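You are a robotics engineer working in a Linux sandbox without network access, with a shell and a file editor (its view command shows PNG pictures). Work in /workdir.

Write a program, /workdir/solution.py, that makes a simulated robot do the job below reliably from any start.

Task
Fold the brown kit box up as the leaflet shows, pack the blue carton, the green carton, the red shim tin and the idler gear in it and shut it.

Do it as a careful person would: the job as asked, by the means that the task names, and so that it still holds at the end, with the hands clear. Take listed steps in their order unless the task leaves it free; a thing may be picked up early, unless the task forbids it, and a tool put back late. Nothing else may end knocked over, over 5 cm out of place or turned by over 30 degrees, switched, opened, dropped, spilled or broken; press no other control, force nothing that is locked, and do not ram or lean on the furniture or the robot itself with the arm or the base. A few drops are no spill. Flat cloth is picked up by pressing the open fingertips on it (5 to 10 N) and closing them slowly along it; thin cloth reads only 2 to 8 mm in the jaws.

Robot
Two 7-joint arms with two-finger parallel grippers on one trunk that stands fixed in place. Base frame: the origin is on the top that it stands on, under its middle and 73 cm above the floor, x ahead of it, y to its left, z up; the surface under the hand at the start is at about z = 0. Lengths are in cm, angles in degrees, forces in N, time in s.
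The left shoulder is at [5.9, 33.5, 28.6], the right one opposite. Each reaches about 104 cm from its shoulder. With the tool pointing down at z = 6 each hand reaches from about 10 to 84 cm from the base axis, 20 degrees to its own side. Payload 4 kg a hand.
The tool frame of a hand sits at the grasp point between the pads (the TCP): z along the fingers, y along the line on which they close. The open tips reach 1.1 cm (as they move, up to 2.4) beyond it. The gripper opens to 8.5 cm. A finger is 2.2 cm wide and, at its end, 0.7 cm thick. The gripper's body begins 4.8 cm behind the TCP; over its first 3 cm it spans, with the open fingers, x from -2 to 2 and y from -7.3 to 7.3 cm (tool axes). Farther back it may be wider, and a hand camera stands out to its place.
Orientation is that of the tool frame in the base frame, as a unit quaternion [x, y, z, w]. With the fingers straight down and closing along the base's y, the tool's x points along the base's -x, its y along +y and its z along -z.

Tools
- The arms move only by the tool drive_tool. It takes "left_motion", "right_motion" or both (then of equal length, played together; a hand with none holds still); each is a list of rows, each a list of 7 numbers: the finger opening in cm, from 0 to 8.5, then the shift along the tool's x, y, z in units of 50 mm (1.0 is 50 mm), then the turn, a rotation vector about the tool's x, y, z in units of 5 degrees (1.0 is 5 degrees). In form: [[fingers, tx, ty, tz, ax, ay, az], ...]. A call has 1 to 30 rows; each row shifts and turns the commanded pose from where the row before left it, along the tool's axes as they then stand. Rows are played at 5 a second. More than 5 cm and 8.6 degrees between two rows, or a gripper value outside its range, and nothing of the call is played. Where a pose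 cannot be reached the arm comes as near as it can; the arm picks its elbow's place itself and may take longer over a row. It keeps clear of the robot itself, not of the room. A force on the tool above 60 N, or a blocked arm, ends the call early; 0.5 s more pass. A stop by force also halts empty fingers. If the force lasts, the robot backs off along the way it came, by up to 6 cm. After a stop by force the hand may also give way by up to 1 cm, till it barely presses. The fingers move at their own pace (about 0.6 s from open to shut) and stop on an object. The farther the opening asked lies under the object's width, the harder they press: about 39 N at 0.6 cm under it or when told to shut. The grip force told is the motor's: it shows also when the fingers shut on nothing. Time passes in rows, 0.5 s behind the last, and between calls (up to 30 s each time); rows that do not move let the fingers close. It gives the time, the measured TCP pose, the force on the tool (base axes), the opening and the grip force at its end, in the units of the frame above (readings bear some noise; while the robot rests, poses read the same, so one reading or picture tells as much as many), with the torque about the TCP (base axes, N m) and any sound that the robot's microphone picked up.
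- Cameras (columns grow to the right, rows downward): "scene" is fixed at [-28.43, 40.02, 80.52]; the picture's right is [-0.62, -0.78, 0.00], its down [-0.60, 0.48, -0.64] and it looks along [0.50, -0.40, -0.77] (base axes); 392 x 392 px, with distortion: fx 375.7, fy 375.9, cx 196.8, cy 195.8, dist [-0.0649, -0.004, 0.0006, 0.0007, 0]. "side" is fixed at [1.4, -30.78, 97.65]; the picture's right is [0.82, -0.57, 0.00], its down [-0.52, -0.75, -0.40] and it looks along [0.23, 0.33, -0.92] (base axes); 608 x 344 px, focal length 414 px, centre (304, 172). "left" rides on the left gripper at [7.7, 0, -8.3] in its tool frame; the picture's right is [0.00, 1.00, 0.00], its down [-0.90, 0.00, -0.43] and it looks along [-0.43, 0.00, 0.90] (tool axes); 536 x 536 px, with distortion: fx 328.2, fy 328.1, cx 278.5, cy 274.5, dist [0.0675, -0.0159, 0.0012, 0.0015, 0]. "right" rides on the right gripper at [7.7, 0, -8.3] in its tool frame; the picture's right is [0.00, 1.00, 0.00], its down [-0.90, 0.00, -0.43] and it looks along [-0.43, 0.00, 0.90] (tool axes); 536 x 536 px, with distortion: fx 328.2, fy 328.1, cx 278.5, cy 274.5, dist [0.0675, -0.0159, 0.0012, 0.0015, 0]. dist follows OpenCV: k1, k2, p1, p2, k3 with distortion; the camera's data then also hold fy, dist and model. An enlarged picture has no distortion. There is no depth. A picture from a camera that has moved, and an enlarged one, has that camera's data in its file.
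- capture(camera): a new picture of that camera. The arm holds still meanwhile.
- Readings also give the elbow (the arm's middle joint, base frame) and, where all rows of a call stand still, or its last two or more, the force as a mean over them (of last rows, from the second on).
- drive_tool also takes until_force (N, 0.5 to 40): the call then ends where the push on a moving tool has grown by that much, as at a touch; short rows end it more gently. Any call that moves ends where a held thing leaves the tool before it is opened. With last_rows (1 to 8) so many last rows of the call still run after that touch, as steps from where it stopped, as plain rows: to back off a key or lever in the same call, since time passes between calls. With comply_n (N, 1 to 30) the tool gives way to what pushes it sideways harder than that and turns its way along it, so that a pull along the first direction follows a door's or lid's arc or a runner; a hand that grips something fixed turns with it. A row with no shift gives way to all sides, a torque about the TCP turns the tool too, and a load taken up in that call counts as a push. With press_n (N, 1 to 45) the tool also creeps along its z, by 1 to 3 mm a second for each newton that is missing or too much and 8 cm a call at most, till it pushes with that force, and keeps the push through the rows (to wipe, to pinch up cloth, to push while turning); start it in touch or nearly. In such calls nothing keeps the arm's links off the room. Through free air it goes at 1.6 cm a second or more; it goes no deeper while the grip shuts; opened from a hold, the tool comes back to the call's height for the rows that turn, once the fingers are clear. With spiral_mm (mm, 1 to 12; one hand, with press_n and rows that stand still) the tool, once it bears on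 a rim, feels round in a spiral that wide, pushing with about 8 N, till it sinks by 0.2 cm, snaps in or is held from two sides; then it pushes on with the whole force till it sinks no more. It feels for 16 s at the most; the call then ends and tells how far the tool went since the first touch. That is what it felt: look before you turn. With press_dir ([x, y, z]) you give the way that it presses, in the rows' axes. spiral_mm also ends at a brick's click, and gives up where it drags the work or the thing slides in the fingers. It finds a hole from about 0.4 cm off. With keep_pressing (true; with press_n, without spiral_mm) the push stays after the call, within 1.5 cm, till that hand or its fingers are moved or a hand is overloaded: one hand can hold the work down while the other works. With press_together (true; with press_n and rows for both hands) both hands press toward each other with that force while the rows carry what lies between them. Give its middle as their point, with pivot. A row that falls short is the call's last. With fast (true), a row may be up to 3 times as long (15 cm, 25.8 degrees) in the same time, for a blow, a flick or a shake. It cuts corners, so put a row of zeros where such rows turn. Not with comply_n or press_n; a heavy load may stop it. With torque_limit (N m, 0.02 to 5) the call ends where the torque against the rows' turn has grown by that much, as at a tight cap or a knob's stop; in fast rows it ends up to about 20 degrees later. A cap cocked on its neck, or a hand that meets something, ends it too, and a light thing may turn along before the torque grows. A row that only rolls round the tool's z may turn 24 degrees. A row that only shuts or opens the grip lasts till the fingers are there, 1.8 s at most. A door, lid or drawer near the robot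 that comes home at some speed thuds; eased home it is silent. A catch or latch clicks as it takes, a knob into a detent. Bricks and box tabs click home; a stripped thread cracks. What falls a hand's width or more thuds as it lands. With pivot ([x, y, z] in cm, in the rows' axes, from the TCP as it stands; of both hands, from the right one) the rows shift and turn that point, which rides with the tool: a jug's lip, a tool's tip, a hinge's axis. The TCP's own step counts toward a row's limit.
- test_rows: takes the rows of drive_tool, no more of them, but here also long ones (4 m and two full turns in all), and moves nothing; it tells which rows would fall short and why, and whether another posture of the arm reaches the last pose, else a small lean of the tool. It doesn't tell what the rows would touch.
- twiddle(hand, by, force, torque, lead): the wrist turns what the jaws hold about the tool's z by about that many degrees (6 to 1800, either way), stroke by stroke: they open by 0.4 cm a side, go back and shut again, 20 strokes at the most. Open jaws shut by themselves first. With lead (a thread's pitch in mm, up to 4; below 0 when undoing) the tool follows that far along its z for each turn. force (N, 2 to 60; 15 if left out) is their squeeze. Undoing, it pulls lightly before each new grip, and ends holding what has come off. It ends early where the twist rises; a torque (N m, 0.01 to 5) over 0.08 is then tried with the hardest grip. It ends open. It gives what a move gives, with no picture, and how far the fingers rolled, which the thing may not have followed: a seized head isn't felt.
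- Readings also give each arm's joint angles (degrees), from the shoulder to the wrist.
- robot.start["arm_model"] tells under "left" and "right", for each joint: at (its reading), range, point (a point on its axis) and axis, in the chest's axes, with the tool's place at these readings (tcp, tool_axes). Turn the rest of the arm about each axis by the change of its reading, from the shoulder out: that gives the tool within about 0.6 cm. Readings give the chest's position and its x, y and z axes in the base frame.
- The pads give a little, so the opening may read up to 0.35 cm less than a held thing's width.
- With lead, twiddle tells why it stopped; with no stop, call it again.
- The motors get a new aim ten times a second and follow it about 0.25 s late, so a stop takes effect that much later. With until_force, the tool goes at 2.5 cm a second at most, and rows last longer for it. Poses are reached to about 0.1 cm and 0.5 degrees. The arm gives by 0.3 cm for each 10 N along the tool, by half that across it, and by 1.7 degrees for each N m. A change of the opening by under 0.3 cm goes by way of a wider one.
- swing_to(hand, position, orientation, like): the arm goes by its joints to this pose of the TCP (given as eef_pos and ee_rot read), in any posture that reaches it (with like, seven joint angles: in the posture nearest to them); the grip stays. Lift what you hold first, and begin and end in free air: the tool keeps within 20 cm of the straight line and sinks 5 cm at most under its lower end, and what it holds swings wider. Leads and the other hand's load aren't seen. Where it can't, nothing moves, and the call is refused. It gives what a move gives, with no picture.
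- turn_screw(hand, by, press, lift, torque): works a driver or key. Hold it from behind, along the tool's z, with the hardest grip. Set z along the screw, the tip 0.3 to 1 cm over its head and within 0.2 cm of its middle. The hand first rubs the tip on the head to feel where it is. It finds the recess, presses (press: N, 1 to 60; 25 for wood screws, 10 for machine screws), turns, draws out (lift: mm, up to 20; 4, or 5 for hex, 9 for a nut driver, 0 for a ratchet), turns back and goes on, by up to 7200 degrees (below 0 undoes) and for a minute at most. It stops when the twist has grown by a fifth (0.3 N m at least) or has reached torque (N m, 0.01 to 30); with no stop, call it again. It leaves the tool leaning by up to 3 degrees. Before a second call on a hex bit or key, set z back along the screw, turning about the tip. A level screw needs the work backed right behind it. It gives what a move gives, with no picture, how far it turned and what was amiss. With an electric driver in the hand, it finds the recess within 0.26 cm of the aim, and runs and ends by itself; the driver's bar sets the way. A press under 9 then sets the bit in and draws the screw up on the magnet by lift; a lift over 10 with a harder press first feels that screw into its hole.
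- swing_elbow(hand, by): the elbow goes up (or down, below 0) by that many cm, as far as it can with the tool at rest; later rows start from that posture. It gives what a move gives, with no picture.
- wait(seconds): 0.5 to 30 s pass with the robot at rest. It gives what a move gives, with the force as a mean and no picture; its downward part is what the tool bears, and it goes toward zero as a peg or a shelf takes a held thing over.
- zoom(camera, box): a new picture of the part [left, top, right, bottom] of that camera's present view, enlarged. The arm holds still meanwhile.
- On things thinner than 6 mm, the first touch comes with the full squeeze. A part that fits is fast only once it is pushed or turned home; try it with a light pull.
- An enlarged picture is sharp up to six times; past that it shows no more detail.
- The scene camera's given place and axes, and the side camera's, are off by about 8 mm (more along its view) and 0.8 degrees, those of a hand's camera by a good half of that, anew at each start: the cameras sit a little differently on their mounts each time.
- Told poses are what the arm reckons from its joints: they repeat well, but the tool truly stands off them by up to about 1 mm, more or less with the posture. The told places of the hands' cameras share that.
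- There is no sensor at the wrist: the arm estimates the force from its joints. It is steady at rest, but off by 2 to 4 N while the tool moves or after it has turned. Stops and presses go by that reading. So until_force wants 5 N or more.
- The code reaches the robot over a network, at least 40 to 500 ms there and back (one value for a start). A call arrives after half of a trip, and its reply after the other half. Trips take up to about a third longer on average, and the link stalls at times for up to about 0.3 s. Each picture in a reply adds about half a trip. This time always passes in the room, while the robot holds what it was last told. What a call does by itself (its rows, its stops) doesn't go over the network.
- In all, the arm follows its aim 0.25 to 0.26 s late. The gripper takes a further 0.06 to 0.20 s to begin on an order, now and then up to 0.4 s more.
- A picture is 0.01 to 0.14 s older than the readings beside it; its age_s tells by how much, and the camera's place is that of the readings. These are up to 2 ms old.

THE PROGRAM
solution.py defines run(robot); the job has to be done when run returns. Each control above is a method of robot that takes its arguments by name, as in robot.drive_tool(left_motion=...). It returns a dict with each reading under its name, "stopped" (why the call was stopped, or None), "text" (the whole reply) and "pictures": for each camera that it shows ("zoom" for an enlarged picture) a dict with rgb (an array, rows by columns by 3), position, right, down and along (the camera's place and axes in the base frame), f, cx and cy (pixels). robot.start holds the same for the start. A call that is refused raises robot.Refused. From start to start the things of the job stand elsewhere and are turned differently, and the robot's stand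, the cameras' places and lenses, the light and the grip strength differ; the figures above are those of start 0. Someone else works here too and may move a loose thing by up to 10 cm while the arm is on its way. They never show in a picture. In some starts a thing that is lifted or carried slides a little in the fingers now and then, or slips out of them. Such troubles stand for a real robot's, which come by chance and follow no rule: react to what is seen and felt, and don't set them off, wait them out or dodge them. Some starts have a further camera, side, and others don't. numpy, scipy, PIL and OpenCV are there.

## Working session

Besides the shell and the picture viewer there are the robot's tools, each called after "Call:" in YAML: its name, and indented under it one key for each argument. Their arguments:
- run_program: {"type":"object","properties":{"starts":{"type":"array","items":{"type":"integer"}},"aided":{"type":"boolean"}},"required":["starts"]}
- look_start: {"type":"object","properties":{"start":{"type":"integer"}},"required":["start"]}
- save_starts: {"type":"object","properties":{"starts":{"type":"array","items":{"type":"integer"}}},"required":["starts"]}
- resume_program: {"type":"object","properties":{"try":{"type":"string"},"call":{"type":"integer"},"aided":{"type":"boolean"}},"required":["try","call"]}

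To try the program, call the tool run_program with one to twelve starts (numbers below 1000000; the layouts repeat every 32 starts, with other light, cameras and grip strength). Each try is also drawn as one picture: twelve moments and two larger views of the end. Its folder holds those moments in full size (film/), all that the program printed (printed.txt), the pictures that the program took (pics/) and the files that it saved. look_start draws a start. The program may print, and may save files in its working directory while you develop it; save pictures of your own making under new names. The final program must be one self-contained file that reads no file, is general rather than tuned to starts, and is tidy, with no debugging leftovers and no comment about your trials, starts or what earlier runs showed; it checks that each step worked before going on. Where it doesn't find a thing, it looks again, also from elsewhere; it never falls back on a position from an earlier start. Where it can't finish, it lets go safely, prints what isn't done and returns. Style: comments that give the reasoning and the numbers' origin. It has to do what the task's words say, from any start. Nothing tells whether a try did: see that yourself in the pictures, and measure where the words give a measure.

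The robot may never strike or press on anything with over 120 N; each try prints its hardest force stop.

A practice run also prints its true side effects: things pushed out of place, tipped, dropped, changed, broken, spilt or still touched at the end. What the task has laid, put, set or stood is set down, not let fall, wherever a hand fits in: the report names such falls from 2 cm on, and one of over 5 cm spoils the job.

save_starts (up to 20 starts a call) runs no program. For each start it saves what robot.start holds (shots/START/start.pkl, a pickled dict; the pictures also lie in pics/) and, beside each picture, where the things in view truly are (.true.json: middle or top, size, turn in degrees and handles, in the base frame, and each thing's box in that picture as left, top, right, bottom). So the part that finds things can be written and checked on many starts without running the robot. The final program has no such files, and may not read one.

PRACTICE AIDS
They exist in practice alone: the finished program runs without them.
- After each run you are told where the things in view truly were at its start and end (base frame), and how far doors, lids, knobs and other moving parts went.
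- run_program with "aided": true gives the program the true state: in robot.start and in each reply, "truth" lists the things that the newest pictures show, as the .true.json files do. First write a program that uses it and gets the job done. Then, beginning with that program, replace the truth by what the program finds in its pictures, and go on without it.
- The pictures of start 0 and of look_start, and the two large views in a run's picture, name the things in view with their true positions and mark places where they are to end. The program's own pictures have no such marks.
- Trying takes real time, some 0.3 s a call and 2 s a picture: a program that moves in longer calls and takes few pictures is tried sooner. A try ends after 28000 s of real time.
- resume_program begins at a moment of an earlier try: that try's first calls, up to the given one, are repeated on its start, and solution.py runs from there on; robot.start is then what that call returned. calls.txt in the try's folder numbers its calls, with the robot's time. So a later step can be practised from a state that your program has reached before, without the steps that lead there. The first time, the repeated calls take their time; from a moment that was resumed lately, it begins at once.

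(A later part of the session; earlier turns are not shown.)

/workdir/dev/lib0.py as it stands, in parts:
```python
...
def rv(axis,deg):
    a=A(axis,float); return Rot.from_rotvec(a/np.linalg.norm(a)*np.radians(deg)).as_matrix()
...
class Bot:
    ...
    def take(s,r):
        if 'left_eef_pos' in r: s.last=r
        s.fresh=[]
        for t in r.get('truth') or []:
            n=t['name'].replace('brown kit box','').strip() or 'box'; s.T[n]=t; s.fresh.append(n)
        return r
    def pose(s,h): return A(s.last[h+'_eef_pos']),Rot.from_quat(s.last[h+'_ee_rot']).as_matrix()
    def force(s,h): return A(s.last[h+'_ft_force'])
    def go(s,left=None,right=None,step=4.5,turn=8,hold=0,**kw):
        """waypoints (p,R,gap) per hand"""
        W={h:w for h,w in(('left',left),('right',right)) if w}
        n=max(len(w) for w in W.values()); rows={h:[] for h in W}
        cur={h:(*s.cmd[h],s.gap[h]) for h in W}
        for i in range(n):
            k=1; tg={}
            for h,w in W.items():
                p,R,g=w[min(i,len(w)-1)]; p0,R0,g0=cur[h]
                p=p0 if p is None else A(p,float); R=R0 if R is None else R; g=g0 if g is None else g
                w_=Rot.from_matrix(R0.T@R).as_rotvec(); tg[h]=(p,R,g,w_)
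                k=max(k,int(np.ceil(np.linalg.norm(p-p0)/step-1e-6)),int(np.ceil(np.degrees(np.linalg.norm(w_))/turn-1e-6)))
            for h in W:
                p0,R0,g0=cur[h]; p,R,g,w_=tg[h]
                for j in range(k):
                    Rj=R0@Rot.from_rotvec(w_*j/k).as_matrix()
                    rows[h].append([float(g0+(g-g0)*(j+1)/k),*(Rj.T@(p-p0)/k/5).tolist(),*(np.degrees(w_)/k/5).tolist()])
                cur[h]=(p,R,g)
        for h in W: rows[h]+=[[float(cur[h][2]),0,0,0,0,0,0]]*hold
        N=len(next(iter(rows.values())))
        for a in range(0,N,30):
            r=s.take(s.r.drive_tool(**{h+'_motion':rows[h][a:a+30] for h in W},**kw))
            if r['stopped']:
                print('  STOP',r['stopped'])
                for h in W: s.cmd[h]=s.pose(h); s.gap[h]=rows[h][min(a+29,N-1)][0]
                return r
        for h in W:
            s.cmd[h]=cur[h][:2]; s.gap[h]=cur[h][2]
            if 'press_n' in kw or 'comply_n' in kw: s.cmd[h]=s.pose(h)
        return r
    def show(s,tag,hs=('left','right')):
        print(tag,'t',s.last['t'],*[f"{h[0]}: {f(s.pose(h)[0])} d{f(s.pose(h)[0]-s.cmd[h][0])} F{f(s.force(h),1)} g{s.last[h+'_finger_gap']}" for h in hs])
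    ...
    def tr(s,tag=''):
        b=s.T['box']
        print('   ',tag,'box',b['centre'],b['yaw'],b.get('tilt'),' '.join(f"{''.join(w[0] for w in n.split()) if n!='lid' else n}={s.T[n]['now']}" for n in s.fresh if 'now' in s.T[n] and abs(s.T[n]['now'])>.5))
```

Call:
run_program:
  starts: [31]
  aided: true

```text
start 31: the program ran to its end; ended at 18 s after 16 calls; force stops 0; side effects: none; picture: runs/006_start31/film.png
truly, at the start (base frame, cm): brown kit box middle [25.8, 4.0, 0.2], turned 92.0 degrees; blue carton middle [17.8, -17.1, 1.0], turned 82.0 degrees; brown kit box inside top [25.6, 4.0, 0.3], turned 92.0 degrees; green carton middle [8.0, -22.8, 0.9], turned -4.0 degrees; red shim tin middle [28.8, 34.9, 0.9], turned 161.0 degrees; idler gear middle [22.3, 24.4, 0.9], turned -35.0 degrees; brown kit box left front ear middle [35.5, -6.9, 0.2], turned to -0.0 degrees (shut 90.0, open 0.0); brown kit box wall top middle [37.3, 4.5, 0.2], turned to -0.0 degrees (shut 90.0, open 0.0); brown kit box front wall middle [34.9, 4.4, 0.2], turned to -0.0 degrees (shut 90.0, open 0.0); brown kit box inner wall middle [39.8, 4.6, 0.2], turned to -0.0 degrees (shut 90.0, open 0.0); brown kit box left side middle [26.2, -7.3, 0.2], turned to 0.0 degrees (shut 90.0, open 0.0); brown kit box right front ear middle [34.6, 15.7, 0.2], turned to -0.0 degrees (shut 90.0, open 0.0); brown kit box left back ear middle [17.2, -7.6, 0.2], turned to 0.0 degrees (shut 90.0, open 0.0); brown kit box back wall middle [16.7, 3.7, 0.2], turned to -0.0 degrees (shut 90.0, open 0.0); brown kit box right side middle [25.4, 15.4, 0.2], turned to 0.0 degrees (shut 90.0, open 0.0); brown kit box right back ear middle [16.4, 15.0, 0.2], turned to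 0.0 degrees (shut 90.0, open 0.0)
truly, at the end (base frame, cm): brown kit box middle [25.8, 4.0, 0.2], turned 92.0 degrees; blue carton middle [17.8, -17.1, 1.0], turned 82.0 degrees; brown kit box inside top [25.6, 4.0, 0.3], turned 92.0 degrees; green carton middle [8.0, -22.8, 0.9], turned -4.0 degrees; red shim tin middle [28.8, 34.9, 0.9], turned 161.0 degrees; idler gear middle [22.3, 24.4, 0.9], turned -35.0 degrees; brown kit box inner wall middle [39.8, 4.6, 0.2], turned to -0.0 degrees (shut 90.0, open 0.0); brown kit box wall top middle [37.3, 4.5, 0.2], turned to -0.0 degrees (shut 90.0, open 0.0); brown kit box front wall middle [34.9, 4.4, 0.2], turned to -0.0 degrees (shut 90.0, open 0.0); brown kit box right front ear middle [34.6, 15.7, 0.2], turned to -0.0 degrees (shut 90.0, open 0.0); brown kit box left front ear middle [35.5, -6.9, 0.2], turned to -0.0 degrees (shut 90.0, open 0.0); brown kit box right side middle [25.4, 15.4, 0.2], turned to 0.0 degrees (shut 90.0, open 0.0); brown kit box left side middle [26.2, -7.3, 0.2], turned to 0.0 degrees (shut 90.0, open 0.0); brown kit box back wall middle [16.7, 3.7, 0.2], turned to -0.0 degrees (shut 90.0, open 0.0); brown kit box right back ear middle [16.4, 15.0, 0.2], turned to 0.0 degrees (shut 90.0, open 0.0); brown kit box left back ear middle [17.2, -7.6, 0.2], turned to 0.0 degrees (shut 90.0, open 0.0)
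truly, parts that move: brown kit box left front ear turns from 90 (shut) to 0 (open) degrees: -0 at the start, -0 to -0 on the way, -0 at the end; brown kit box wall top turns from 90 (shut) to 0 (open) degrees: -0 at the start, -0 to -0 on the way, -0 at the end; brown kit box front wall turns from 90 (shut) to 0 (open) degrees: -0 at the start, -0 to -0 on the way, -0 at the end; brown kit box inner wall turns from 90 (shut) to 0 (open) degrees: -0 at the start, -0 to -0 on the way, -0 at the end; brown kit box left side turns from 90 (shut) to 0 (open) degrees: 0 at the start, 0 to 0 on the way, 0 at the end; brown kit box right front ear turns from 90 (shut) to 0 (open) degrees: -0 at the start, -0 to -0 on the way, -0 at the end; brown kit box left back ear turns from 90 (shut) to 0 (open) degrees: 0 at the start, 0 to 0 on the way, 0 at the end; brown kit box back wall turns from 90 (shut) to 0 (open) degrees: -0 at the start, -0 to -0 on the way, -0 at the end
0}
   truth [25.8, 4.0, 0.2] 92.0 0 {'fw': -0.0, 'ls': 0.0, 'wt': -0.0, 'lfe': -0.0, 'iw': -0.0, 'bw': -0.0, 'lbe': 0.0, 'rs': 0.0, 'rfe': -0.0, 'rbe': 0.0}
   truth [25.8, 4.0, 0.2] 92.0 0 {'fw': -0.0, 'ls': 0.0, 'wt': -0.0, 'lfe': -0.0, 'iw': -0.0, 'bw': -0.0, 'lbe': 0.0, 'rs': 0.0, 'rfe': -0.0, 'rbe': 0.0}
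look t 8.7 l: [44.98, 10.01, 22.04] d[-0.02, 0.01, 0.04] F[0.3, 3.9, -0.5] g8.5 r: [45.02, -25.02, 25.06] d[0.02, -0.02, 0.06] F[-1.2, -1.0, 0.7] g8.5
y t 10.3 l: [44.95, 10.0, 22.03] d[-0.05, 0.0, 0.03] F[1.0, 3.5, -0.8] g8.5 r: [45.02, -25.04, 25.05] d[0.02, -0.04, 0.05] F[-2.1, -0.5, 1.7] g8.5
   truth [25.8, 4.0, 0.2] 92.0 0 {'iw': -0.0, 'wt': -0.0, 'fw': -0.0, 'rfe': -0.0, 'lfe': -0.0, 'rs': 0.0, 'ls': 0.0, 'bw': -0.0, 'rbe': 0.0, 'lbe': 0.0}
y t 13.5 l: [44.96, 10.0, 22.04] d[-0.04, 0.0, 0.04] F[0.8, 3.4, -2.5] g8.5 r: [44.95, -25.03, 25.0] d[-0.05, -0.03, 0.0] F[-1.0, -0.3, 0.1] g8.5
   truth [25.8, 4.0, 0.2] 92.0 0 {'iw': -0.0, 'wt': -0.0, 'fw': -0.0, 'rfe': -0.0, 'lfe': -0.0, 'rs': 0.0, 'ls': 0.0, 'bw': -0.0, 'rbe': 0.0, 'lbe': 0.0}
y t 15.7 l: [44.95, 9.99, 22.02] d[-0.05, -0.01, 0.02] F[0.5, 3.7, -2.6] g8.5 r: [44.88, -24.97, 25.03] d[-0.12, 0.03, 0.03] F[-1.1, -1.5, -0.1] g4.03
   truth [25.8, 4.0, 0.2] 92.0 0 {'iw': -0.0, 'wt': -0.0, 'fw': -0.0, 'rfe': -0.0, 'lfe': -0.0, 'rs': 0.0, 'ls': 0.0, 'bw': -0.0, 'rbe': 0.0, 'lbe': 0.0}
y t 17.8 l: [44.95, 9.99, 22.02] d[-0.05, -0.01, 0.02] F[0.9, 3.4, -2.4] g8.5 r: [44.88, -24.97, 25.02] d[-0.12, 0.03, 0.02] F[-1.4, -1.7, 0.5] g0.0
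   truth [25.8, 4.0, 0.2] 92.0 0 {'iw': -0.0, 'wt': -0.0, 'fw': -0.0, 'rfe': -0.0, 'lfe': -0.0, 'rs': 0.0, 'ls': 0.0, 'bw': -0.0, 'rbe': 0.0, 'lbe': 0.0}
t: 17.8
left_eef_pos: [44.95, 9.99, 22.02]
left_ee_rot: [0.597, 0.6, -0.375, 0.378]
left_ft_force: [0.9, 3.4, -2.4]
left_mean force: [0.91, 3.3, -2.54]
left_moment: [-0.55, -0.01, -0.3]
left_finger_gap: 8.5
left_finger_force: 0.0
left_joint angles: [23.5, 41.6, 44.9, 117.7, -80.7, 97.3, -23.6]
left_elbow: [32.2, 22.42, 59.8]
right_eef_pos: [44.88, -24.97, 25.02]
right_ee_rot: [-0.624, 0.782, 0.001, 0.001]
right_ft_force: [-1.4, -1.7, 0.5]
right_mean force: [-1.11, -1.66, 0.1]
right_moment: [0.36, -0.11, -0.14]
right_finger_gap: 0.0
right_finger_force: 16.3
right_joint angles: [-26.7, 73.6, -121.8, 98.1, 66.8, 117.3, 175.3]
right_elbow: [41.22, -52.4, 40.99]
right joints allow a turn about the tool's z of: [360.0, 0.0]
chest position: [-0.01, -0.02, 28.6]
chest axes: [[1.0, 0.0, 0.0], [0.0, 1.0, 0.0], [0.0, 0.0, 1.0]]
```

```bash
cd /workdir && cat > dev/mont.py <<'E'
import cv2,sys,glob,numpy as np
# mont.py out cols width files...
out,cols,w=sys.argv[1],int(sys.argv[2]),int(sys.argv[3]); fs=sys.argv[4:]
I=[]
for f in fs:
    i=cv2.imread(f); i=cv2.resize(i,(w,int(w*i.shape[0]/i.shape[1])),interpolation=cv2.INTER_AREA if w<i.shape[1] else cv2.INTER_CUBIC)
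    i=np.clip(255*(i/255.)**0.75,0,255).astype(np.uint8)
    cv2.putText(i,f.split('/')[-1][:-4],(3,14),0,.5,(0,255,255),1); I.append(i)
h=max(i.shape[0] for i in I); I=[np.pad(i,((0,h-i.shape[0]),(0,0),(0,0))) for i in I]
while len(I)%cols: I.append(0*I[0])
cv2.imwrite(out,np.vstack([np.hstack(I[k:k+cols]) for k in range(0,len(I),cols)]))
E
ls runs/006_start31/pics/*.png | xargs -n1 basename | tr '\n' ' '; python3 dev/mont.py v/a.png 2 536 $(ls runs/006_start31/pics/*zoom.png | tail -4)
```

```text
000_left.png 000_right.png 000_scene.png 000_side.png 002_left.png 003_zoom.png 004_zoom.png 005_zoom.png 006_zoom.png 011_zoom.png 014_zoom.png 017_zoom.png 019_zoom.png 
```

View /workdir/v/a.png

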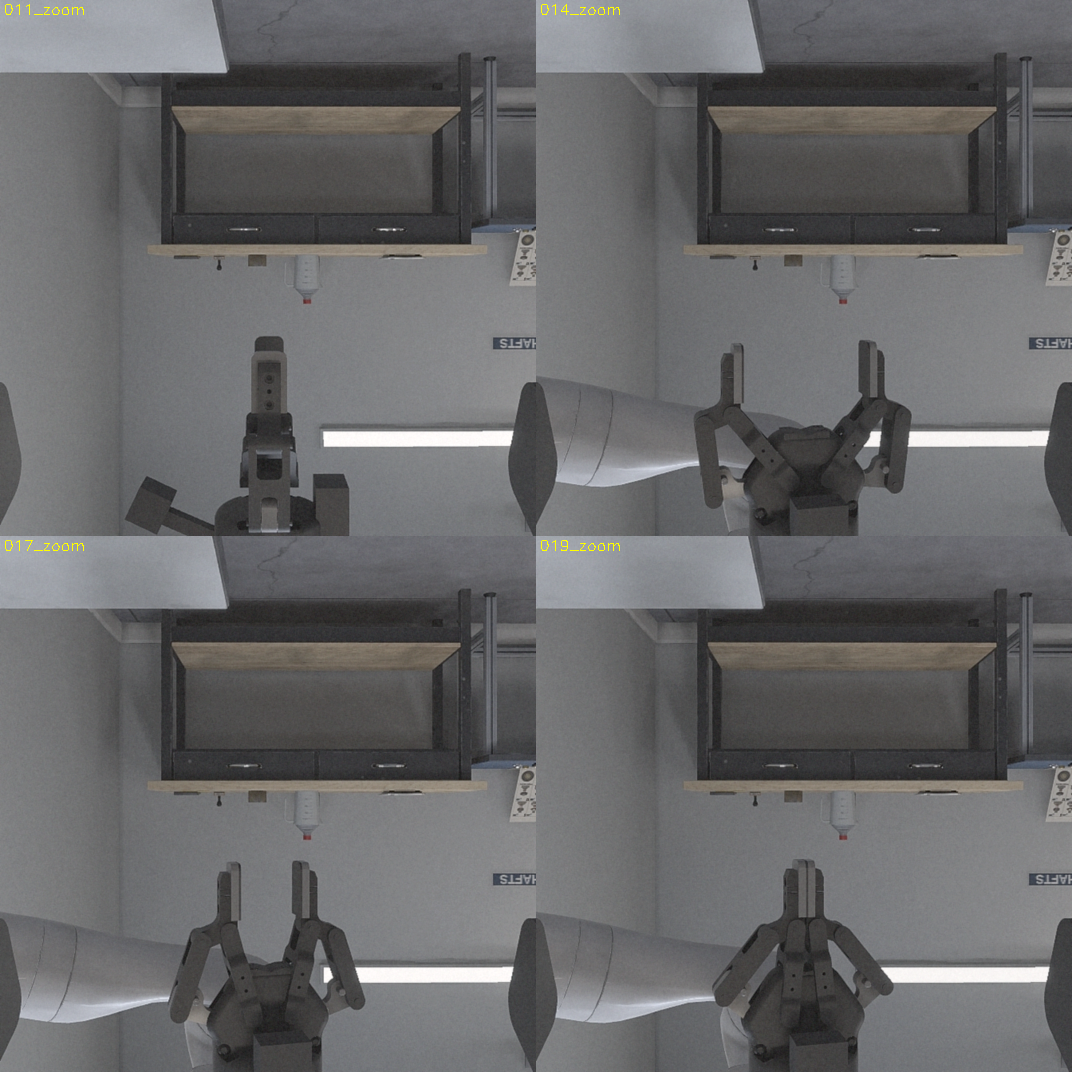

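```bash
cd /workdir && cat > dev/cam.py <<'E'
import cv2,json,numpy as np
A=np.array
def load(p):
    c=json.load(open(p[:-4]+'.json')); c={k:(A(v) if isinstance(v,list) else v) for k,v in c.items()}
    c['rgb']=cv2.imread(p)[:,:,::-1].copy(); return c
def proj(c,P):
    d=np.asarray(P,float)-c['position']; z=d@c['along']; x=d@c['right']/z; y=d@c['down']/z
    if 'dist' in c:
        k1,k2,p1,p2,k3=c['dist']; r2=x*x+y*y; s=1+k1*r2+k2*r2**2+k3*r2**3
        x,y=x*s+2*p1*x*y+p2*(r2+2*x*x),y*s+p1*(r2+2*y*y)+2*p2*x*y
    return np.stack([c['cx']+c['f']*x,c['cy']+c.get('fy',c['f'])*y],-1)
E
python3 - <<'E'
import sys; sys.path.insert(0,'dev')
from cam import *
c0=A([25.8,4.0,0.3]); a=np.radians(182.3); U=A([np.cos(a),np.sin(a),0]); V=A([-U[1],U[0],0])
S=32
u,v=np.meshgrid(np.arange(-18,30,1/S),np.arange(15,-15,-1/S))
P=c0+u[...,None]*U+v[...,None]*V
out=np.zeros(u.shape+(3,),np.uint8)
for n in ('002_left','003_zoom','004_zoom','005_zoom','006_zoom'):
    c=load(f'runs/006_start31/pics/{n}.png'); q=(proj(c,P)-.5).astype(np.float32)
    m=(q>0).all(-1)&(q<535).all(-1)
    out[m]=cv2.remap(c['rgb'],q[...,0],q[...,1],cv2.INTER_CUBIC)[m]
out=out[:,:,::-1].copy()
for k in range(-15,30,5):
    x=int((k+18)*S); cv2.putText(out,str(k),(x,12),0,.5,(255,0,0),1)
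    for j in range(-15,15,5): cv2.circle(out,(x,int((15-j)*S)),2,(255,0,0),-1)
cv2.imwrite('v/blank.png',out)
E
```

```text
(no output)
```

View /workdir/v/blank.png

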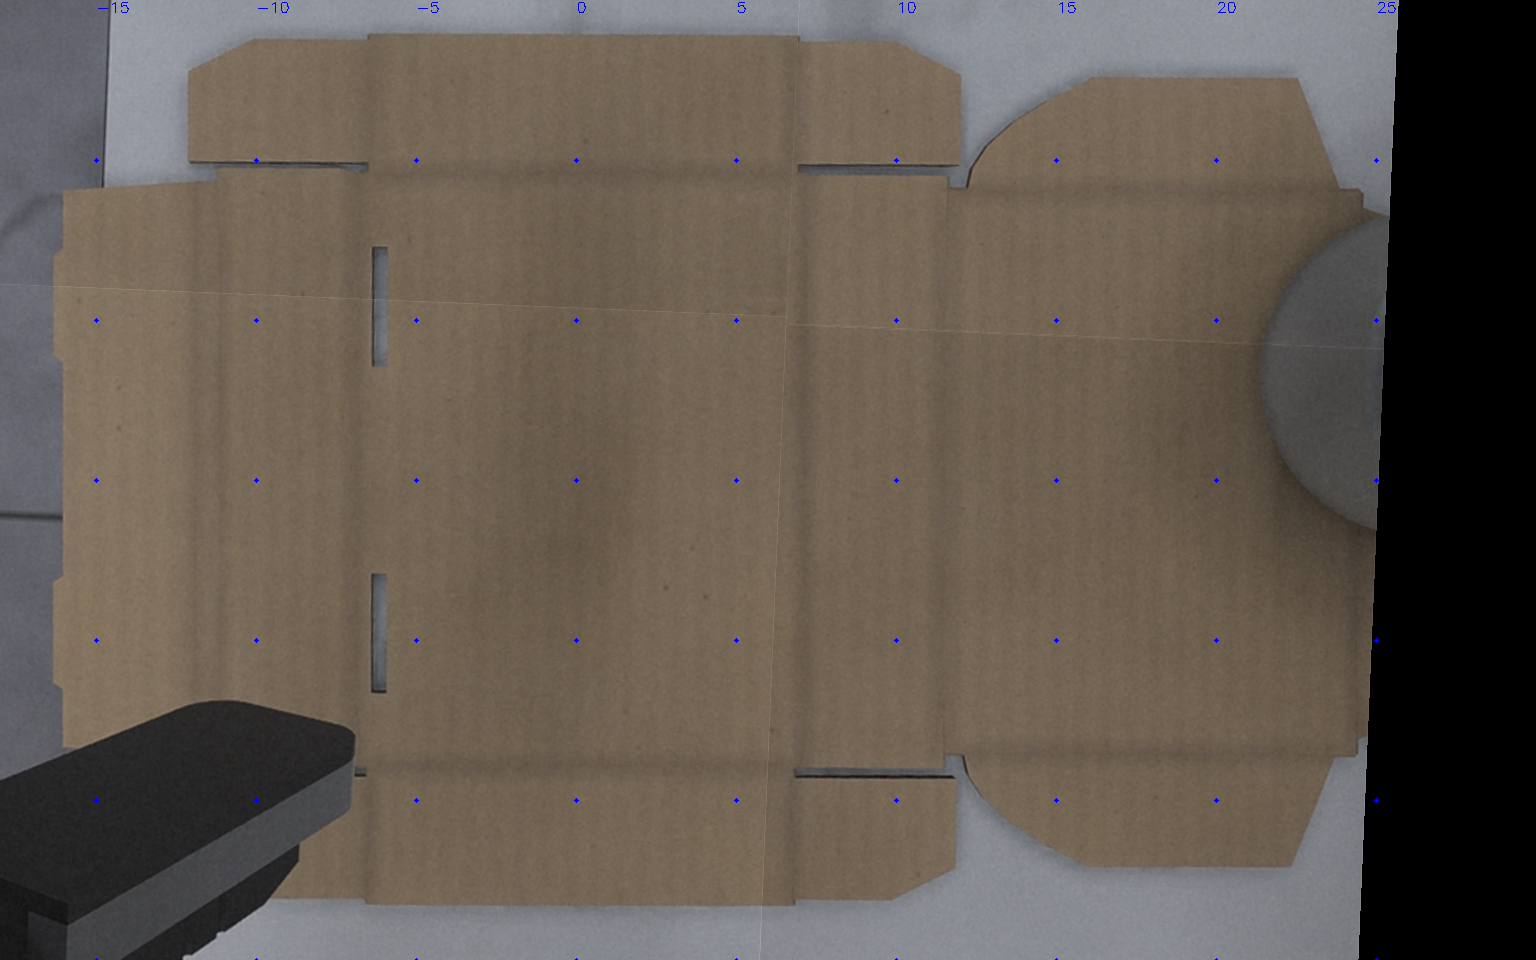

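```bash
cd /workdir && cat >> dev/lib0.py <<'E'
def unit(v): v=A(v,float); return v/np.linalg.norm(v)
def ori(z,x):
    z=unit(z); x=unit(A(x,float)-z*(z@A(x,float))); return np.stack([x,np.cross(z,x),z],1)
def sd(a): return np.sin(np.radians(a))
def cd(a): return np.cos(np.radians(a))
class Frame:
    def __init__(s,b):
        T=b.T; s.c=A([*T['box']['centre'][:2],0.]); a=np.radians(T['box']['yaw']+90)
        s.M=rv([0,0,1],np.degrees(a))
    def w(s,p,R,g=0,off=(0,0,2.39)):
        """pose with the tool point off at box point p"""
        R=s.M@R; return (s.c+s.M@A(p,float)-R@A(off,float),R,g)
    def loc(s,pose,off=(0,0,2.39)): return s.M.T@(pose[0]+pose[1]@A(off,float)-s.c)
E
cat > dev/e3.py <<'E'
def run(robot):
    b=Bot(robot); B=Frame(b)
    Rh=ori([0,-.3,-1],[1,0,0]); Rl=ori([0,0,-1],[1,0,0])
    b.go(right=[B.w([0,3,8],Rh)],left=[B.w([0,-15.2,8],Rl)])
    b.go(right=[B.w([0,3,1],Rh)],left=[B.w([0,-15.2,1],Rl)])
    b.go(right=[B.w([0,3,-.3],Rh)],step=.3); b.show('hold')
    b.go(left=[B.w([0,-15.2,-.5],Rl)],step=.2,until_force=5); b.show('table'); z0=B.loc(b.pose('left'))[2]; print(z0)
    z0+=.08
    b.go(left=[B.w([0,-15.2,z0],Rl)]); b.show('up')
    b.go(left=[B.w([0,-13.5,z0],Rl)],step=.1,until_force=5); b.show('edge'); p=B.loc(b.pose('left')); print(p); b.tr()
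    v0=p[1]+.08
    b.go(left=[B.w([0,v0,z0],Rl)]); b.show('pre')
    for a in (5,10,20,30,45):
        b.go(left=[B.w([0,v0+4.3*(1-cd(a)),z0+4.3*sd(a)],Rl)],step=.3); b.show(a,['left']); b.tr()
    for a in (60,90,110,130,150):
        # tip corner at radius 3.2
        r=3.2
        v=-9.15-r*cd(a)-.15*sd(a)-.7 if a>=90 else -9.15-4.3*cd(a)-.85
        z=.15+r*sd(a)-.15*cd(a) if a>=90 else 2
        b.go(left=[B.w([0,v,z],Rl)],step=.5); b.show(a,['left']); b.tr()
        b.go(left=[B.w([0,-11,3.2],Rl),B.w([0,-15,2.],Rl)] if a>90 else [B.w([0,-15,2.],Rl)],step=1);  b.tr('released')
        b.go(left=[B.w([0,-15,0.5],Rl),B.w([0,-12,.5],Rl),B.w([0,-10.5,3],Rl)],step=1)
    b.go(left=[B.w([0,-15,2.],Rl)]); b.tr()
    for k in range(3):
        b.take(robot.wait(seconds=5)); b.tr('wait')
E
cat dev/lib0.py dev/e3.py > solution.py
```

```text
(no output)
```

Call:
run_program:
  starts: [31]
  aided: true

```text
start 31: the program ran to its end; ended at 66 s after 31 calls; force stops 0; side effects: kit box is still touched; picture: runs/007_start31/film.png
truly, at the start (base frame, cm): brown kit box middle [25.8, 4.0, 0.2], turned 92.0 degrees; blue carton middle [17.8, -17.1, 1.0], turned 82.0 degrees; brown kit box inside top [25.6, 4.0, 0.3], turned 92.0 degrees; green carton middle [8.0, -22.8, 0.9], turned -4.0 degrees; red shim tin middle [28.8, 34.9, 0.9], turned 161.0 degrees; idler gear middle [22.3, 24.4, 0.9], turned -35.0 degrees; brown kit box left front ear middle [35.5, -6.9, 0.2], turned to -0.0 degrees (shut 90.0, open 0.0); brown kit box wall top middle [37.3, 4.5, 0.2], turned to -0.0 degrees (shut 90.0, open 0.0); brown kit box front wall middle [34.9, 4.4, 0.2], turned to -0.0 degrees (shut 90.0, open 0.0); brown kit box inner wall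 middle [39.8, 4.6, 0.2], turned to -0.0 degrees (shut 90.0, open 0.0); brown kit box left side middle [26.2, -7.3, 0.2], turned to 0.0 degrees (shut 90.0, open 0.0); brown kit box right front ear middle [34.6, 15.7, 0.2], turned to -0.0 degrees (shut 90.0, open 0.0); brown kit box left back ear middle [17.2, -7.6, 0.2], turned to 0.0 degrees (shut 90.0, open 0.0); brown kit box back wall middle [16.7, 3.7, 0.2], turned to -0.0 degrees (shut 90.0, open 0.0); brown kit box right side middle [25.4, 15.4, 0.2], turned to 0.0 degrees (shut 90.0, open 0.0); brown kit box right back ear middle [16.4, 15.0, 0.2], turned to 0.0 degrees (shut 90.0, open 0.0)
truly, at the end (base frame, cm): brown kit box middle [25.8, 4.1, 0.2], turned 92.0 degrees; blue carton middle [17.8, -17.1, 1.0], turned 82.0 degrees; brown kit box inside top [25.6, 4.1, 0.3], turned 92.0 degrees; green carton middle [8.0, -22.8, 0.9], turned -4.0 degrees; red shim tin middle [28.8, 34.9, 0.9], turned 161.0 degrees; idler gear middle [22.3, 24.4, 0.9], turned -35.0 degrees; brown kit box right side middle [25.4, 15.4, 0.2], turned to 0.0 degrees (shut 90.0, open 0.0); brown kit box left side middle [26.2, -7.2, 0.2], turned to 0.1 degrees (shut 90.0, open 0.0); brown kit box back wall middle [16.7, 3.7, 0.2], turned to 0.0 degrees (shut 90.0, open 0.0); brown kit box front wall middle [34.9, 4.4, 0.2], turned to 0.0 degrees (shut 90.0, open 0.0); brown kit box right front ear middle [34.6, 15.7, 0.2], turned to -0.0 degrees (shut 90.0, open 0.0); brown kit box right back ear middle [16.4, 15.0, 0.2], turned to 0.0 degrees (shut 90.0, open 0.0); brown kit box left back ear middle [17.2, -7.5, 0.2], turned to 0.1 degrees (shut 90.0, open 0.0); brown kit box left front ear middle [35.5, -6.9, 0.2], turned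 to 0.0 degrees (shut 90.0, open 0.0); brown kit box wall top middle [37.4, 4.5, 0.2], turned to -0.0 degrees (shut 90.0, open 0.0); brown kit box inner wall middle [39.8, 4.6, 0.2], turned to -0.0 degrees (shut 90.0, open 0.0)
truly, parts that move: brown kit box left front ear turns from 90 (shut) to 0 (open) degrees: -0 at the start, -0 to -0 on the way, 0 at the end; brown kit box wall top turns from 90 (shut) to 0 (open) degrees: -0 at the start, -0 to -0 on the way, -0 at the end; brown kit box front wall turns from 90 (shut) to 0 (open) degrees: -0 at the start, -0 to -0 on the way, 0 at the end; brown kit box inner wall turns from 90 (shut) to 0 (open) degrees: -0 at the start, -0 to -0 on the way, -0 at the end; brown kit box left side turns from 90 (shut) to 0 (open) degrees: 0 at the start, 0 to 0.1 on the way, 0.1 at the end; brown kit box right front ear turns from 90 (shut) to 0 (open) degrees: -0 at the start, -0 to -0 on the way, -0 at the end; brown kit box left back ear turns from 90 (shut) to 0 (open) degrees: 0 at the start, 0 to 0.1 on the way, 0.1 at the end; brown kit box back wall turns from 90 (shut) to 0 (open) degrees: -0 at the start, -0 to -0 on the way, 0 at the end
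hold t 6.4 l: [25.42, 19.06, 3.37] d[0.15, -0.13, -0.02] F[0.3, 0.0, 1.5] g0.0 r: [25.91, 0.34, 2.6] d[-0.02, 0.02, 0.61] F[-0.9, -2.5, 17.0] g0.0
table t 8.0 l: [25.42, 19.04, 2.61] d[0.15, -0.15, 0.72] F[-0.5, -1.2, -0.8] g0.0 r: [25.91, 0.35, 2.6] d[-0.02, 0.03, 0.61] F[-0.6, -2.4, 17.0] g0.0
0.22000955721884896
up t 8.8 l: [25.47, 19.04, 3.46] d[0.2, -0.15, 0.77] F[-1.6, -0.8, 1.1] g0.0 r: [25.91, 0.35, 2.6] d[-0.02, 0.03, 0.61] F[-0.8, -2.4, 16.8] g0.0
edge t 12.8 l: [25.48, 17.33, 3.43] d[0.15, -0.16, 0.74] F[0.2, -1.2, -1.2] g0.0 r: [25.91, 0.35, 2.6] d[-0.02, 0.03, 0.61] F[-1.0, -2.1, 17.0] g0.0
[ -0.15010295 -13.32818822   1.04000956]
     box [25.8, 4.1, 0.2] 92.0 0 
pre t 13.6 l: [25.55, 17.09, 3.41] d[0.21, -0.15, 0.72] F[0.9, -0.3, -1.4] g0.0 r: [25.91, 0.35, 2.6] d[-0.02, 0.03, 0.61] F[-1.1, -1.9, 16.8] g0.0
5 t 14.5 l: [25.59, 17.04, 3.8] d[0.25, -0.18, 0.74] F[0.0, 0.1, -1.6] g0.0
     box [25.8, 4.1, 0.2] 92.0 0 
10 t 15.5 l: [25.54, 17.02, 4.16] d[0.2, -0.15, 0.72] F[2.7, -0.7, -0.6] g0.0
     box [25.8, 4.1, 0.2] 92.0 0 
20 t 16.7 l: [25.59, 16.87, 4.94] d[0.24, -0.11, 0.78] F[2.6, -1.0, -0.7] g0.0
     box [25.8, 4.1, 0.2] 92.0 0 
30 t 17.9 l: [25.58, 16.53, 5.6] d[0.22, -0.13, 0.76] F[1.4, 0.3, -1.0] g0.0
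     box [25.8, 4.1, 0.2] 92.0 0 
45 t 19.2 l: [25.55, 15.78, 6.48] d[0.17, -0.2, 0.75] F[1.4, -1.6, -0.7] g0.0
     box [25.8, 4.1, 0.2] 92.0 0 
60 t 20.4 l: [25.53, 16.06, 5.14] d[0.15, -0.08, 0.75] F[1.4, -1.6, -0.5] g0.0
     box [25.8, 4.1, 0.2] 92.0 0 
    released box [25.8, 4.1, 0.2] 92.0 0 
90 t 24.8 l: [25.6, 13.85, 6.42] d[0.15, -0.14, 0.68] F[2.1, -1.4, -1.3] g0.0
     box [25.8, 4.1, 0.2] 92.0 0 
    released box [25.8, 4.1, 0.2] 92.0 0 
110 t 30.3 l: [25.69, 12.69, 6.28] d[0.2, -0.2, 0.68] F[1.4, 0.1, -0.8] g0.0
     box [25.8, 4.1, 0.2] 92.0 0 
    released box [25.8, 4.1, 0.2] 92.0 0 
130 t 36.5 l: [25.77, 11.71, 5.84] d[0.25, -0.19, 0.75] F[2.3, -1.6, -0.8] g0.0
     box [25.8, 4.1, 0.2] 92.0 0 
    released box [25.8, 4.1, 0.2] 92.0 0 
150 t 43.3 l: [25.75, 11.02, 4.99] d[0.2, -0.13, 0.72] F[2.9, -0.6, -0.4] g0.0
     box [25.8, 4.1, 0.2] 92.0 0 
    released box [25.8, 4.1, 0.2] 92.0 0 
     box [25.8, 4.1, 0.2] 92.0 0 
    wait box [25.8, 4.1, 0.2] 92.0 0 
    wait box [25.8, 4.1, 0.2] 92.0 0 
    wait box [25.8, 4.1, 0.2] 92.0 0
```

```bash
cd /workdir; cut -c1-200 $(ls -d runs/* | tail -1)/printed.txt | head -36
```

```text
hold t 6.4 l: [25.42, 19.06, 3.37] d[0.15, -0.13, -0.02] F[0.3, 0.0, 1.5] g0.0 r: [25.91, 0.34, 2.6] d[-0.02, 0.02, 0.61] F[-0.9, -2.5, 17.0] g0.0
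table t 8.0 l: [25.42, 19.04, 2.61] d[0.15, -0.15, 0.72] F[-0.5, -1.2, -0.8] g0.0 r: [25.91, 0.35, 2.6] d[-0.02, 0.03, 0.61] F[-0.6, -2.4, 17.0] g0.0
0.22000955721884896
up t 8.8 l: [25.47, 19.04, 3.46] d[0.2, -0.15, 0.77] F[-1.6, -0.8, 1.1] g0.0 r: [25.91, 0.35, 2.6] d[-0.02, 0.03, 0.61] F[-0.8, -2.4, 16.8] g0.0
edge t 12.8 l: [25.48, 17.33, 3.43] d[0.15, -0.16, 0.74] F[0.2, -1.2, -1.2] g0.0 r: [25.91, 0.35, 2.6] d[-0.02, 0.03, 0.61] F[-1.0, -2.1, 17.0] g0.0
[ -0.15010295 -13.32818822   1.04000956]
     box [25.8, 4.1, 0.2] 92.0 0 
pre t 13.6 l: [25.55, 17.09, 3.41] d[0.21, -0.15, 0.72] F[0.9, -0.3, -1.4] g0.0 r: [25.91, 0.35, 2.6] d[-0.02, 0.03, 0.61] F[-1.1, -1.9, 16.8] g0.0
5 t 14.5 l: [25.59, 17.04, 3.8] d[0.25, -0.18, 0.74] F[0.0, 0.1, -1.6] g0.0
     box [25.8, 4.1, 0.2] 92.0 0 
10 t 15.5 l: [25.54, 17.02, 4.16] d[0.2, -0.15, 0.72] F[2.7, -0.7, -0.6] g0.0
     box [25.8, 4.1, 0.2] 92.0 0 
20 t 16.7 l: [25.59, 16.87, 4.94] d[0.24, -0.11, 0.78] F[2.6, -1.0, -0.7] g0.0
     box [25.8, 4.1, 0.2] 92.0 0 
30 t 17.9 l: [25.58, 16.53, 5.6] d[0.22, -0.13, 0.76] F[1.4, 0.3, -1.0] g0.0
     box [25.8, 4.1, 0.2] 92.0 0 
45 t 19.2 l: [25.55, 15.78, 6.48] d[0.17, -0.2, 0.75] F[1.4, -1.6, -0.7] g0.0
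     box [25.8, 4.1, 0.2] 92.0 0 
60 t 20.4 l: [25.53, 16.06, 5.14] d[0.15, -0.08, 0.75] F[1.4, -1.6, -0.5] g0.0
     box [25.8, 4.1, 0.2] 92.0 0 
    released box [25.8, 4.1, 0.2] 92.0 0 
90 t 24.8 l: [25.6, 13.85, 6.42] d[0.15, -0.14, 0.68] F[2.1, -1.4, -1.3] g0.0
     box [25.8, 4.1, 0.2] 92.0 0 
    released box [25.8, 4.1, 0.2] 92.0 0 
110 t 30.3 l: [25.69, 12.69, 6.28] d[0.2, -0.2, 0.68] F[1.4, 0.1, -0.8] g0.0
     box [25.8, 4.1, 0.2] 92.0 0 
    released box [25.8, 4.1, 0.2] 92.0 0 
130 t 36.5 l: [25.77, 11.71, 5.84] d[0.25, -0.19, 0.75] F[2.3, -1.6, -0.8] g0.0
     box [25.8, 4.1, 0.2] 92.0 0 
    released box [25.8, 4.1, 0.2] 92.0 0 
150 t 43.3 l: [25.75, 11.02, 4.99] d[0.2, -0.13, 0.72] F[2.9, -0.6, -0.4] g0.0
     box [25.8, 4.1, 0.2] 92.0 0 
    released box [25.8, 4.1, 0.2] 92.0 0 
     box [25.8, 4.1, 0.2] 92.0 0 
    wait box [25.8, 4.1, 0.2] 92.0 0 
    wait box [25.8, 4.1, 0.2] 92.0 0 
```

```bash
cd /workdir && python3 - <<'E'
s=open('dev/lib0.py').read()
s=s.replace("""        s.fresh=[]
""","""        s.fresh=[]
        for l in r['text'].split('\\n'):
            if not l.startswith(('t:','left_','right_','chest','left joints','right joints','stopped in')): print('  NOTE',l[:400])
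""")
s=s.replace("A=np.array\n","""A=np.array
def print(*a):
    with open('log.txt','a') as fh: fh.write(' '.join(str(x) for x in a)+'\\n')
""")
s=s.replace("print('  STOP',r['stopped'])","print('  STOP',r['stopped'][:110])")
open('dev/lib0.py','w').write(s)
E
cat > dev/e3.py <<'E'
def run(robot):
    b=Bot(robot); B=Frame(b)
    Rh=ori([0,-.3,-1],[1,0,0]); Rl=ori([0,0,-1],[1,0,0])
    b.go(right=[B.w([0,3,8],Rh)],left=[B.w([0,-15.2,8],Rl)]); b.show('a')
    b.go(right=[B.w([0,3,1],Rh)],left=[B.w([0,-15.2,1],Rl)]); b.show('b')
    b.go(right=[B.w([0,3,-.3],Rh)],step=.3); b.show('hold')
    b.go(left=[B.w([0,-15.2,-.5],Rl)],step=.2,until_force=5); b.show('table')
    for k in range(3):
        b.go(left=[B.w([0,-19,5],Rl)]); b.show('up',['left'])
        b.take(robot.wait(seconds=1)); b.show('w',['left'])
        b.go(left=[B.w([0,-17,1],Rl)]); b.show('dn',['left'])
        b.take(robot.wait(seconds=1)); b.show('w',['left'])
E
cat dev/lib0.py dev/e3.py > solution.py
cat > lg <<'E'
#!/bin/bash
d=$(ls -d /workdir/runs/* | tail -${2:-1} | head -1); echo $d; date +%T; cut -c1-${1:-220} $(find $d -name log.txt)
E
chmod +x lg
```

```text
(no output)
```

Call:
run_program:
  starts: [31]
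  aided: true

```text
start 31: the program ran to its end; ended at 23 s after 16 calls; force stops 3, the hardest at 65 N; side effects: kit box is still touched; picture: runs/008_start31/film.png
truly, at the start (base frame, cm): brown kit box middle [25.8, 4.0, 0.2], turned 92.0 degrees; blue carton middle [17.8, -17.1, 1.0], turned 82.0 degrees; brown kit box inside top [25.6, 4.0, 0.3], turned 92.0 degrees; green carton middle [8.0, -22.8, 0.9], turned -4.0 degrees; red shim tin middle [28.8, 34.9, 0.9], turned 161.0 degrees; idler gear middle [22.3, 24.4, 0.9], turned -35.0 degrees; brown kit box left front ear middle [35.5, -6.9, 0.2], turned to -0.0 degrees (shut 90.0, open 0.0); brown kit box wall top middle [37.3, 4.5, 0.2], turned to -0.0 degrees (shut 90.0, open 0.0); brown kit box front wall middle [34.9, 4.4, 0.2], turned to -0.0 degrees (shut 90.0, open 0.0); brown kit box inner wall middle [39.8, 4.6, 0.2], turned to -0.0 degrees (shut 90.0, open 0.0); brown kit box left side middle [26.2, -7.3, 0.2], turned to 0.0 degrees (shut 90.0, open 0.0); brown kit box right front ear middle [34.6, 15.7, 0.2], turned to -0.0 degrees (shut 90.0, open 0.0); brown kit box left back ear middle [17.2, -7.6, 0.2], turned to 0.0 degrees (shut 90.0, open 0.0); brown kit box back wall middle [16.7, 3.7, 0.2], turned to -0.0 degrees (shut 90.0, open 0.0); brown kit box right side middle [25.4, 15.4, 0.2], turned to 0.0 degrees (shut 90.0, open 0.0); brown kit box right back ear middle [16.4, 15.0, 0.2], turned to 0.0 degrees (shut 90.0, open 0.0)
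truly, at the end (base frame, cm): brown kit box middle [25.8, 4.1, 0.2], turned 92.0 degrees; blue carton middle [17.8, -17.1, 1.0], turned 82.0 degrees; brown kit box inside top [25.6, 4.1, 0.3], turned 92.0 degrees; green carton middle [8.0, -22.8, 0.9], turned -4.0 degrees; red shim tin middle [28.8, 34.9, 0.9], turned 161.0 degrees; idler gear middle [22.3, 24.4, 0.9], turned -35.0 degrees; brown kit box right side middle [25.4, 15.4, 0.2], turned to 0.0 degrees (shut 90.0, open 0.0); brown kit box left side middle [26.2, -7.2, 0.2], turned to 0.0 degrees (shut 90.0, open 0.0); brown kit box right front ear middle [34.6, 15.7, 0.2], turned to -0.0 degrees (shut 90.0, open 0.0); brown kit box back wall middle [16.7, 3.7, 0.2], turned to 0.0 degrees (shut 90.0, open 0.0); brown kit box front wall middle [34.9, 4.4, 0.2], turned to 0.0 degrees (shut 90.0, open 0.0); brown kit box right back ear middle [16.4, 15.0, 0.2], turned to 0.0 degrees (shut 90.0, open 0.0); brown kit box left back ear middle [17.2, -7.6, 0.2], turned to 0.0 degrees (shut 90.0, open 0.0); brown kit box left front ear middle [35.5, -6.9, 0.2], turned to 0.0 degrees (shut 90.0, open 0.0); brown kit box wall top middle [37.3, 4.5, 0.2], turned to -0.0 degrees (shut 90.0, open 0.0); brown kit box inner wall middle [39.8, 4.6, 0.2], turned to -0.0 degrees (shut 90.0, open 0.0)
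truly, parts that move: brown kit box left front ear turns from 90 (shut) to 0 (open) degrees: -0 at the start, -0 to -0 on the way, 0 at the end; brown kit box wall top turns from 90 (shut) to 0 (open) degrees: -0 at the start, -0 to -0 on the way, -0 at the end; brown kit box front wall turns from 90 (shut) to 0 (open) degrees: -0 at the start, -0 to -0 on the way, 0 at the end; brown kit box inner wall turns from 90 (shut) to 0 (open) degrees: -0 at the start, -0 to -0 on the way, -0 at the end; brown kit box left side turns from 90 (shut) to 0 (open) degrees: 0 at the start, 0 to 0 on the way, 0 at the end; brown kit box right front ear turns from 90 (shut) to 0 (open) degrees: -0 at the start, -0 to -0 on the way, -0 at the end; brown kit box left back ear turns from 90 (shut) to 0 (open) degrees: 0 at the start, 0 to 0 on the way, 0 at the end; brown kit box back wall turns from 90 (shut) to 0 (open) degrees: -0 at the start, -0 to -0 on the way, 0 at the end
```

```bash
cd /workdir && ./lg 500
```

```text
/workdir/runs/008_start31
21:40:05
a t 2.5 l: [25.25, 19.25, 10.33] d[-0.02, 0.06, -0.06] F[1.2, -0.3, 2.2] g0.0 r: [25.85, 0.3, 10.27] d[-0.08, -0.02, -0.02] F[0.3, 0.4, 1.5] g0.0
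b t 4.8 l: [25.42, 19.07, 3.34] d[0.15, -0.12, -0.05] F[-0.3, -0.1, 1.7] g0.0 r: [25.91, 0.36, 3.26] d[-0.02, 0.04, -0.03] F[-0.6, -0.6, 1.1] g0.0
hold t 6.4 l: [25.42, 19.06, 3.37] d[0.15, -0.13, -0.02] F[0.3, 0.0, 1.5] g0.0 r: [25.91, 0.34, 2.6] d[-0.02, 0.02, 0.61] F[-0.9, -2.5, 17.0] g0.0
  NOTE left hand out of reach, approached as far as the arm can: row 5 (row 5: joint 4, 7 at its end (1 is at the shoulder); short by 0.3 cm and 0.0 degrees)
table t 8.0 l: [25.42, 19.04, 2.61] d[0.15, -0.15, 0.72] F[-0.5, -1.2, -0.8] g0.0 r: [25.91, 0.35, 2.6] d[-0.02, 0.03, 0.61] F[-0.6, -2.4, 17.0] g0.0
  NOTE left hand out of reach, approached as far as the arm can: row 1 (row 1: joint 4, 7 at its end (1 is at the shoulder); short by 1.2 cm and 0.0 degrees)
up t 8.8 l: [25.62, 20.17, 4.5] d[0.48, -2.82, -2.89] F[-1.4, -0.4, 1.1] g0.0
w t 10.4 l: [25.6, 20.18, 4.47] d[0.46, -2.81, -2.92] F[-0.9, -0.6, 0.7] g0.0
  NOTE stops so far: 1, the hardest at 65 N
  STOP stopped in row 1 (left hand): the force on the tool passed its limit at 65 N (the readings are from after the 
dn t 11.4 l: [25.65, 18.67, 2.4] d[0.0, 0.0, 0.0] F[-0.7, -1.0, 3.7] g0.0
  NOTE stops so far: 1, the hardest at 65 N
w t 13.0 l: [25.65, 18.68, 2.4] d[0.0, 0.01, 0.0] F[-1.0, -1.0, 2.3] g0.0
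  NOTE left hand out of reach, approached as far as the arm can: row 1 (row 1: joint 4, 7 at its end (1 is at the shoulder); short by 1.2 cm and 0.0 degrees)
  NOTE stops so far: 1, the hardest at 65 N
up t 13.9 l: [25.64, 19.91, 4.03] d[0.5, -3.08, -3.36] F[-0.9, -1.4, -0.4] g0.0
  NOTE stops so far: 1, the hardest at 65 N
w t 15.4 l: [25.65, 19.92, 4.0] d[0.51, -3.07, -3.39] F[-1.0, -1.0, -0.4] g0.0
  NOTE stops so far: 2, the hardest at 65 N
  STOP stopped in row 1 (left hand): the force on the tool passed its limit at 60 N (the readings are from after the 
dn t 16.4 l: [25.73, 19.16, 2.39] d[0.0, 0.0, 0.0] F[0.1, -1.7, 1.3] g0.0
  NOTE stops so far: 2, the hardest at 65 N
w t 18.0 l: [25.74, 19.15, 2.39] d[0.01, -0.01, 0.0] F[0.1, -1.2, 0.4] g0.0
  NOTE left hand out of reach, approached as far as the arm can: row 1 (row 1: joint 4, 7 at its end (1 is at the shoulder); short by 1.9 cm and 0.0 degrees)
  NOTE stops so far: 2, the hardest at 65 N
up t 18.9 l: [25.76, 19.83, 3.39] d[0.62, -3.16, -4.0] F[0.2, -0.8, -0.7] g0.0
  NOTE stops so far: 2, the hardest at 65 N
w t 20.4 l: [25.76, 19.83, 3.37] d[0.62, -3.16, -4.02] F[-0.3, -1.3, -0.5] g0.0
  NOTE stops so far: 3, the hardest at 65 N
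  STOP stopped in row 1 (left hand): the force on the tool passed its limit at 60 N (the readings are from after the 
dn t 21.4 l: [25.84, 19.23, 2.39] d[0.0, 0.0, 0.0] F[-0.6, -2.2, 4.9] g0.0
  NOTE stops so far: 3, the hardest at 65 N
w t 22.9 l: [25.84, 19.23, 2.39] d[0.0, 0.0, 0.0] F[-0.6, -2.5, 4.5] g0.0
```

```bash
cd /workdir && python3 - <<'E'
import sys; sys.path.insert(0,'dev')
from cam import *
S=2.4
y,x=np.meshgrid(np.arange(50,-50,-1/S),np.arange(65,-25,-1/S))
P=np.stack([x,y,0*x],-1); I=[]
for s in range(32):
    c=load(f'shots/{s}/pics/000_side.png'); q=(proj(c,P)-.5).astype(np.float32)
    o=cv2.remap(c['rgb'],q[...,0],q[...,1],cv2.INTER_AREA)[:,:,::-1]
    o=np.clip(o*(170/np.percentile(o,90)),0,255).astype(np.uint8).copy()
    for gx in range(0,60,10): cv2.circle(o,(int(50*S),int((65-gx)*S)),1,(0,0,255),-1)
    cv2.putText(o,str(s),(2,14),0,.5,(0,255,255),1); I.append(o)
cv2.imwrite('v/a.png',np.vstack([np.hstack(I[k:k+8]) for k in range(0,32,8)]))
E
```

```text
(no output)
```

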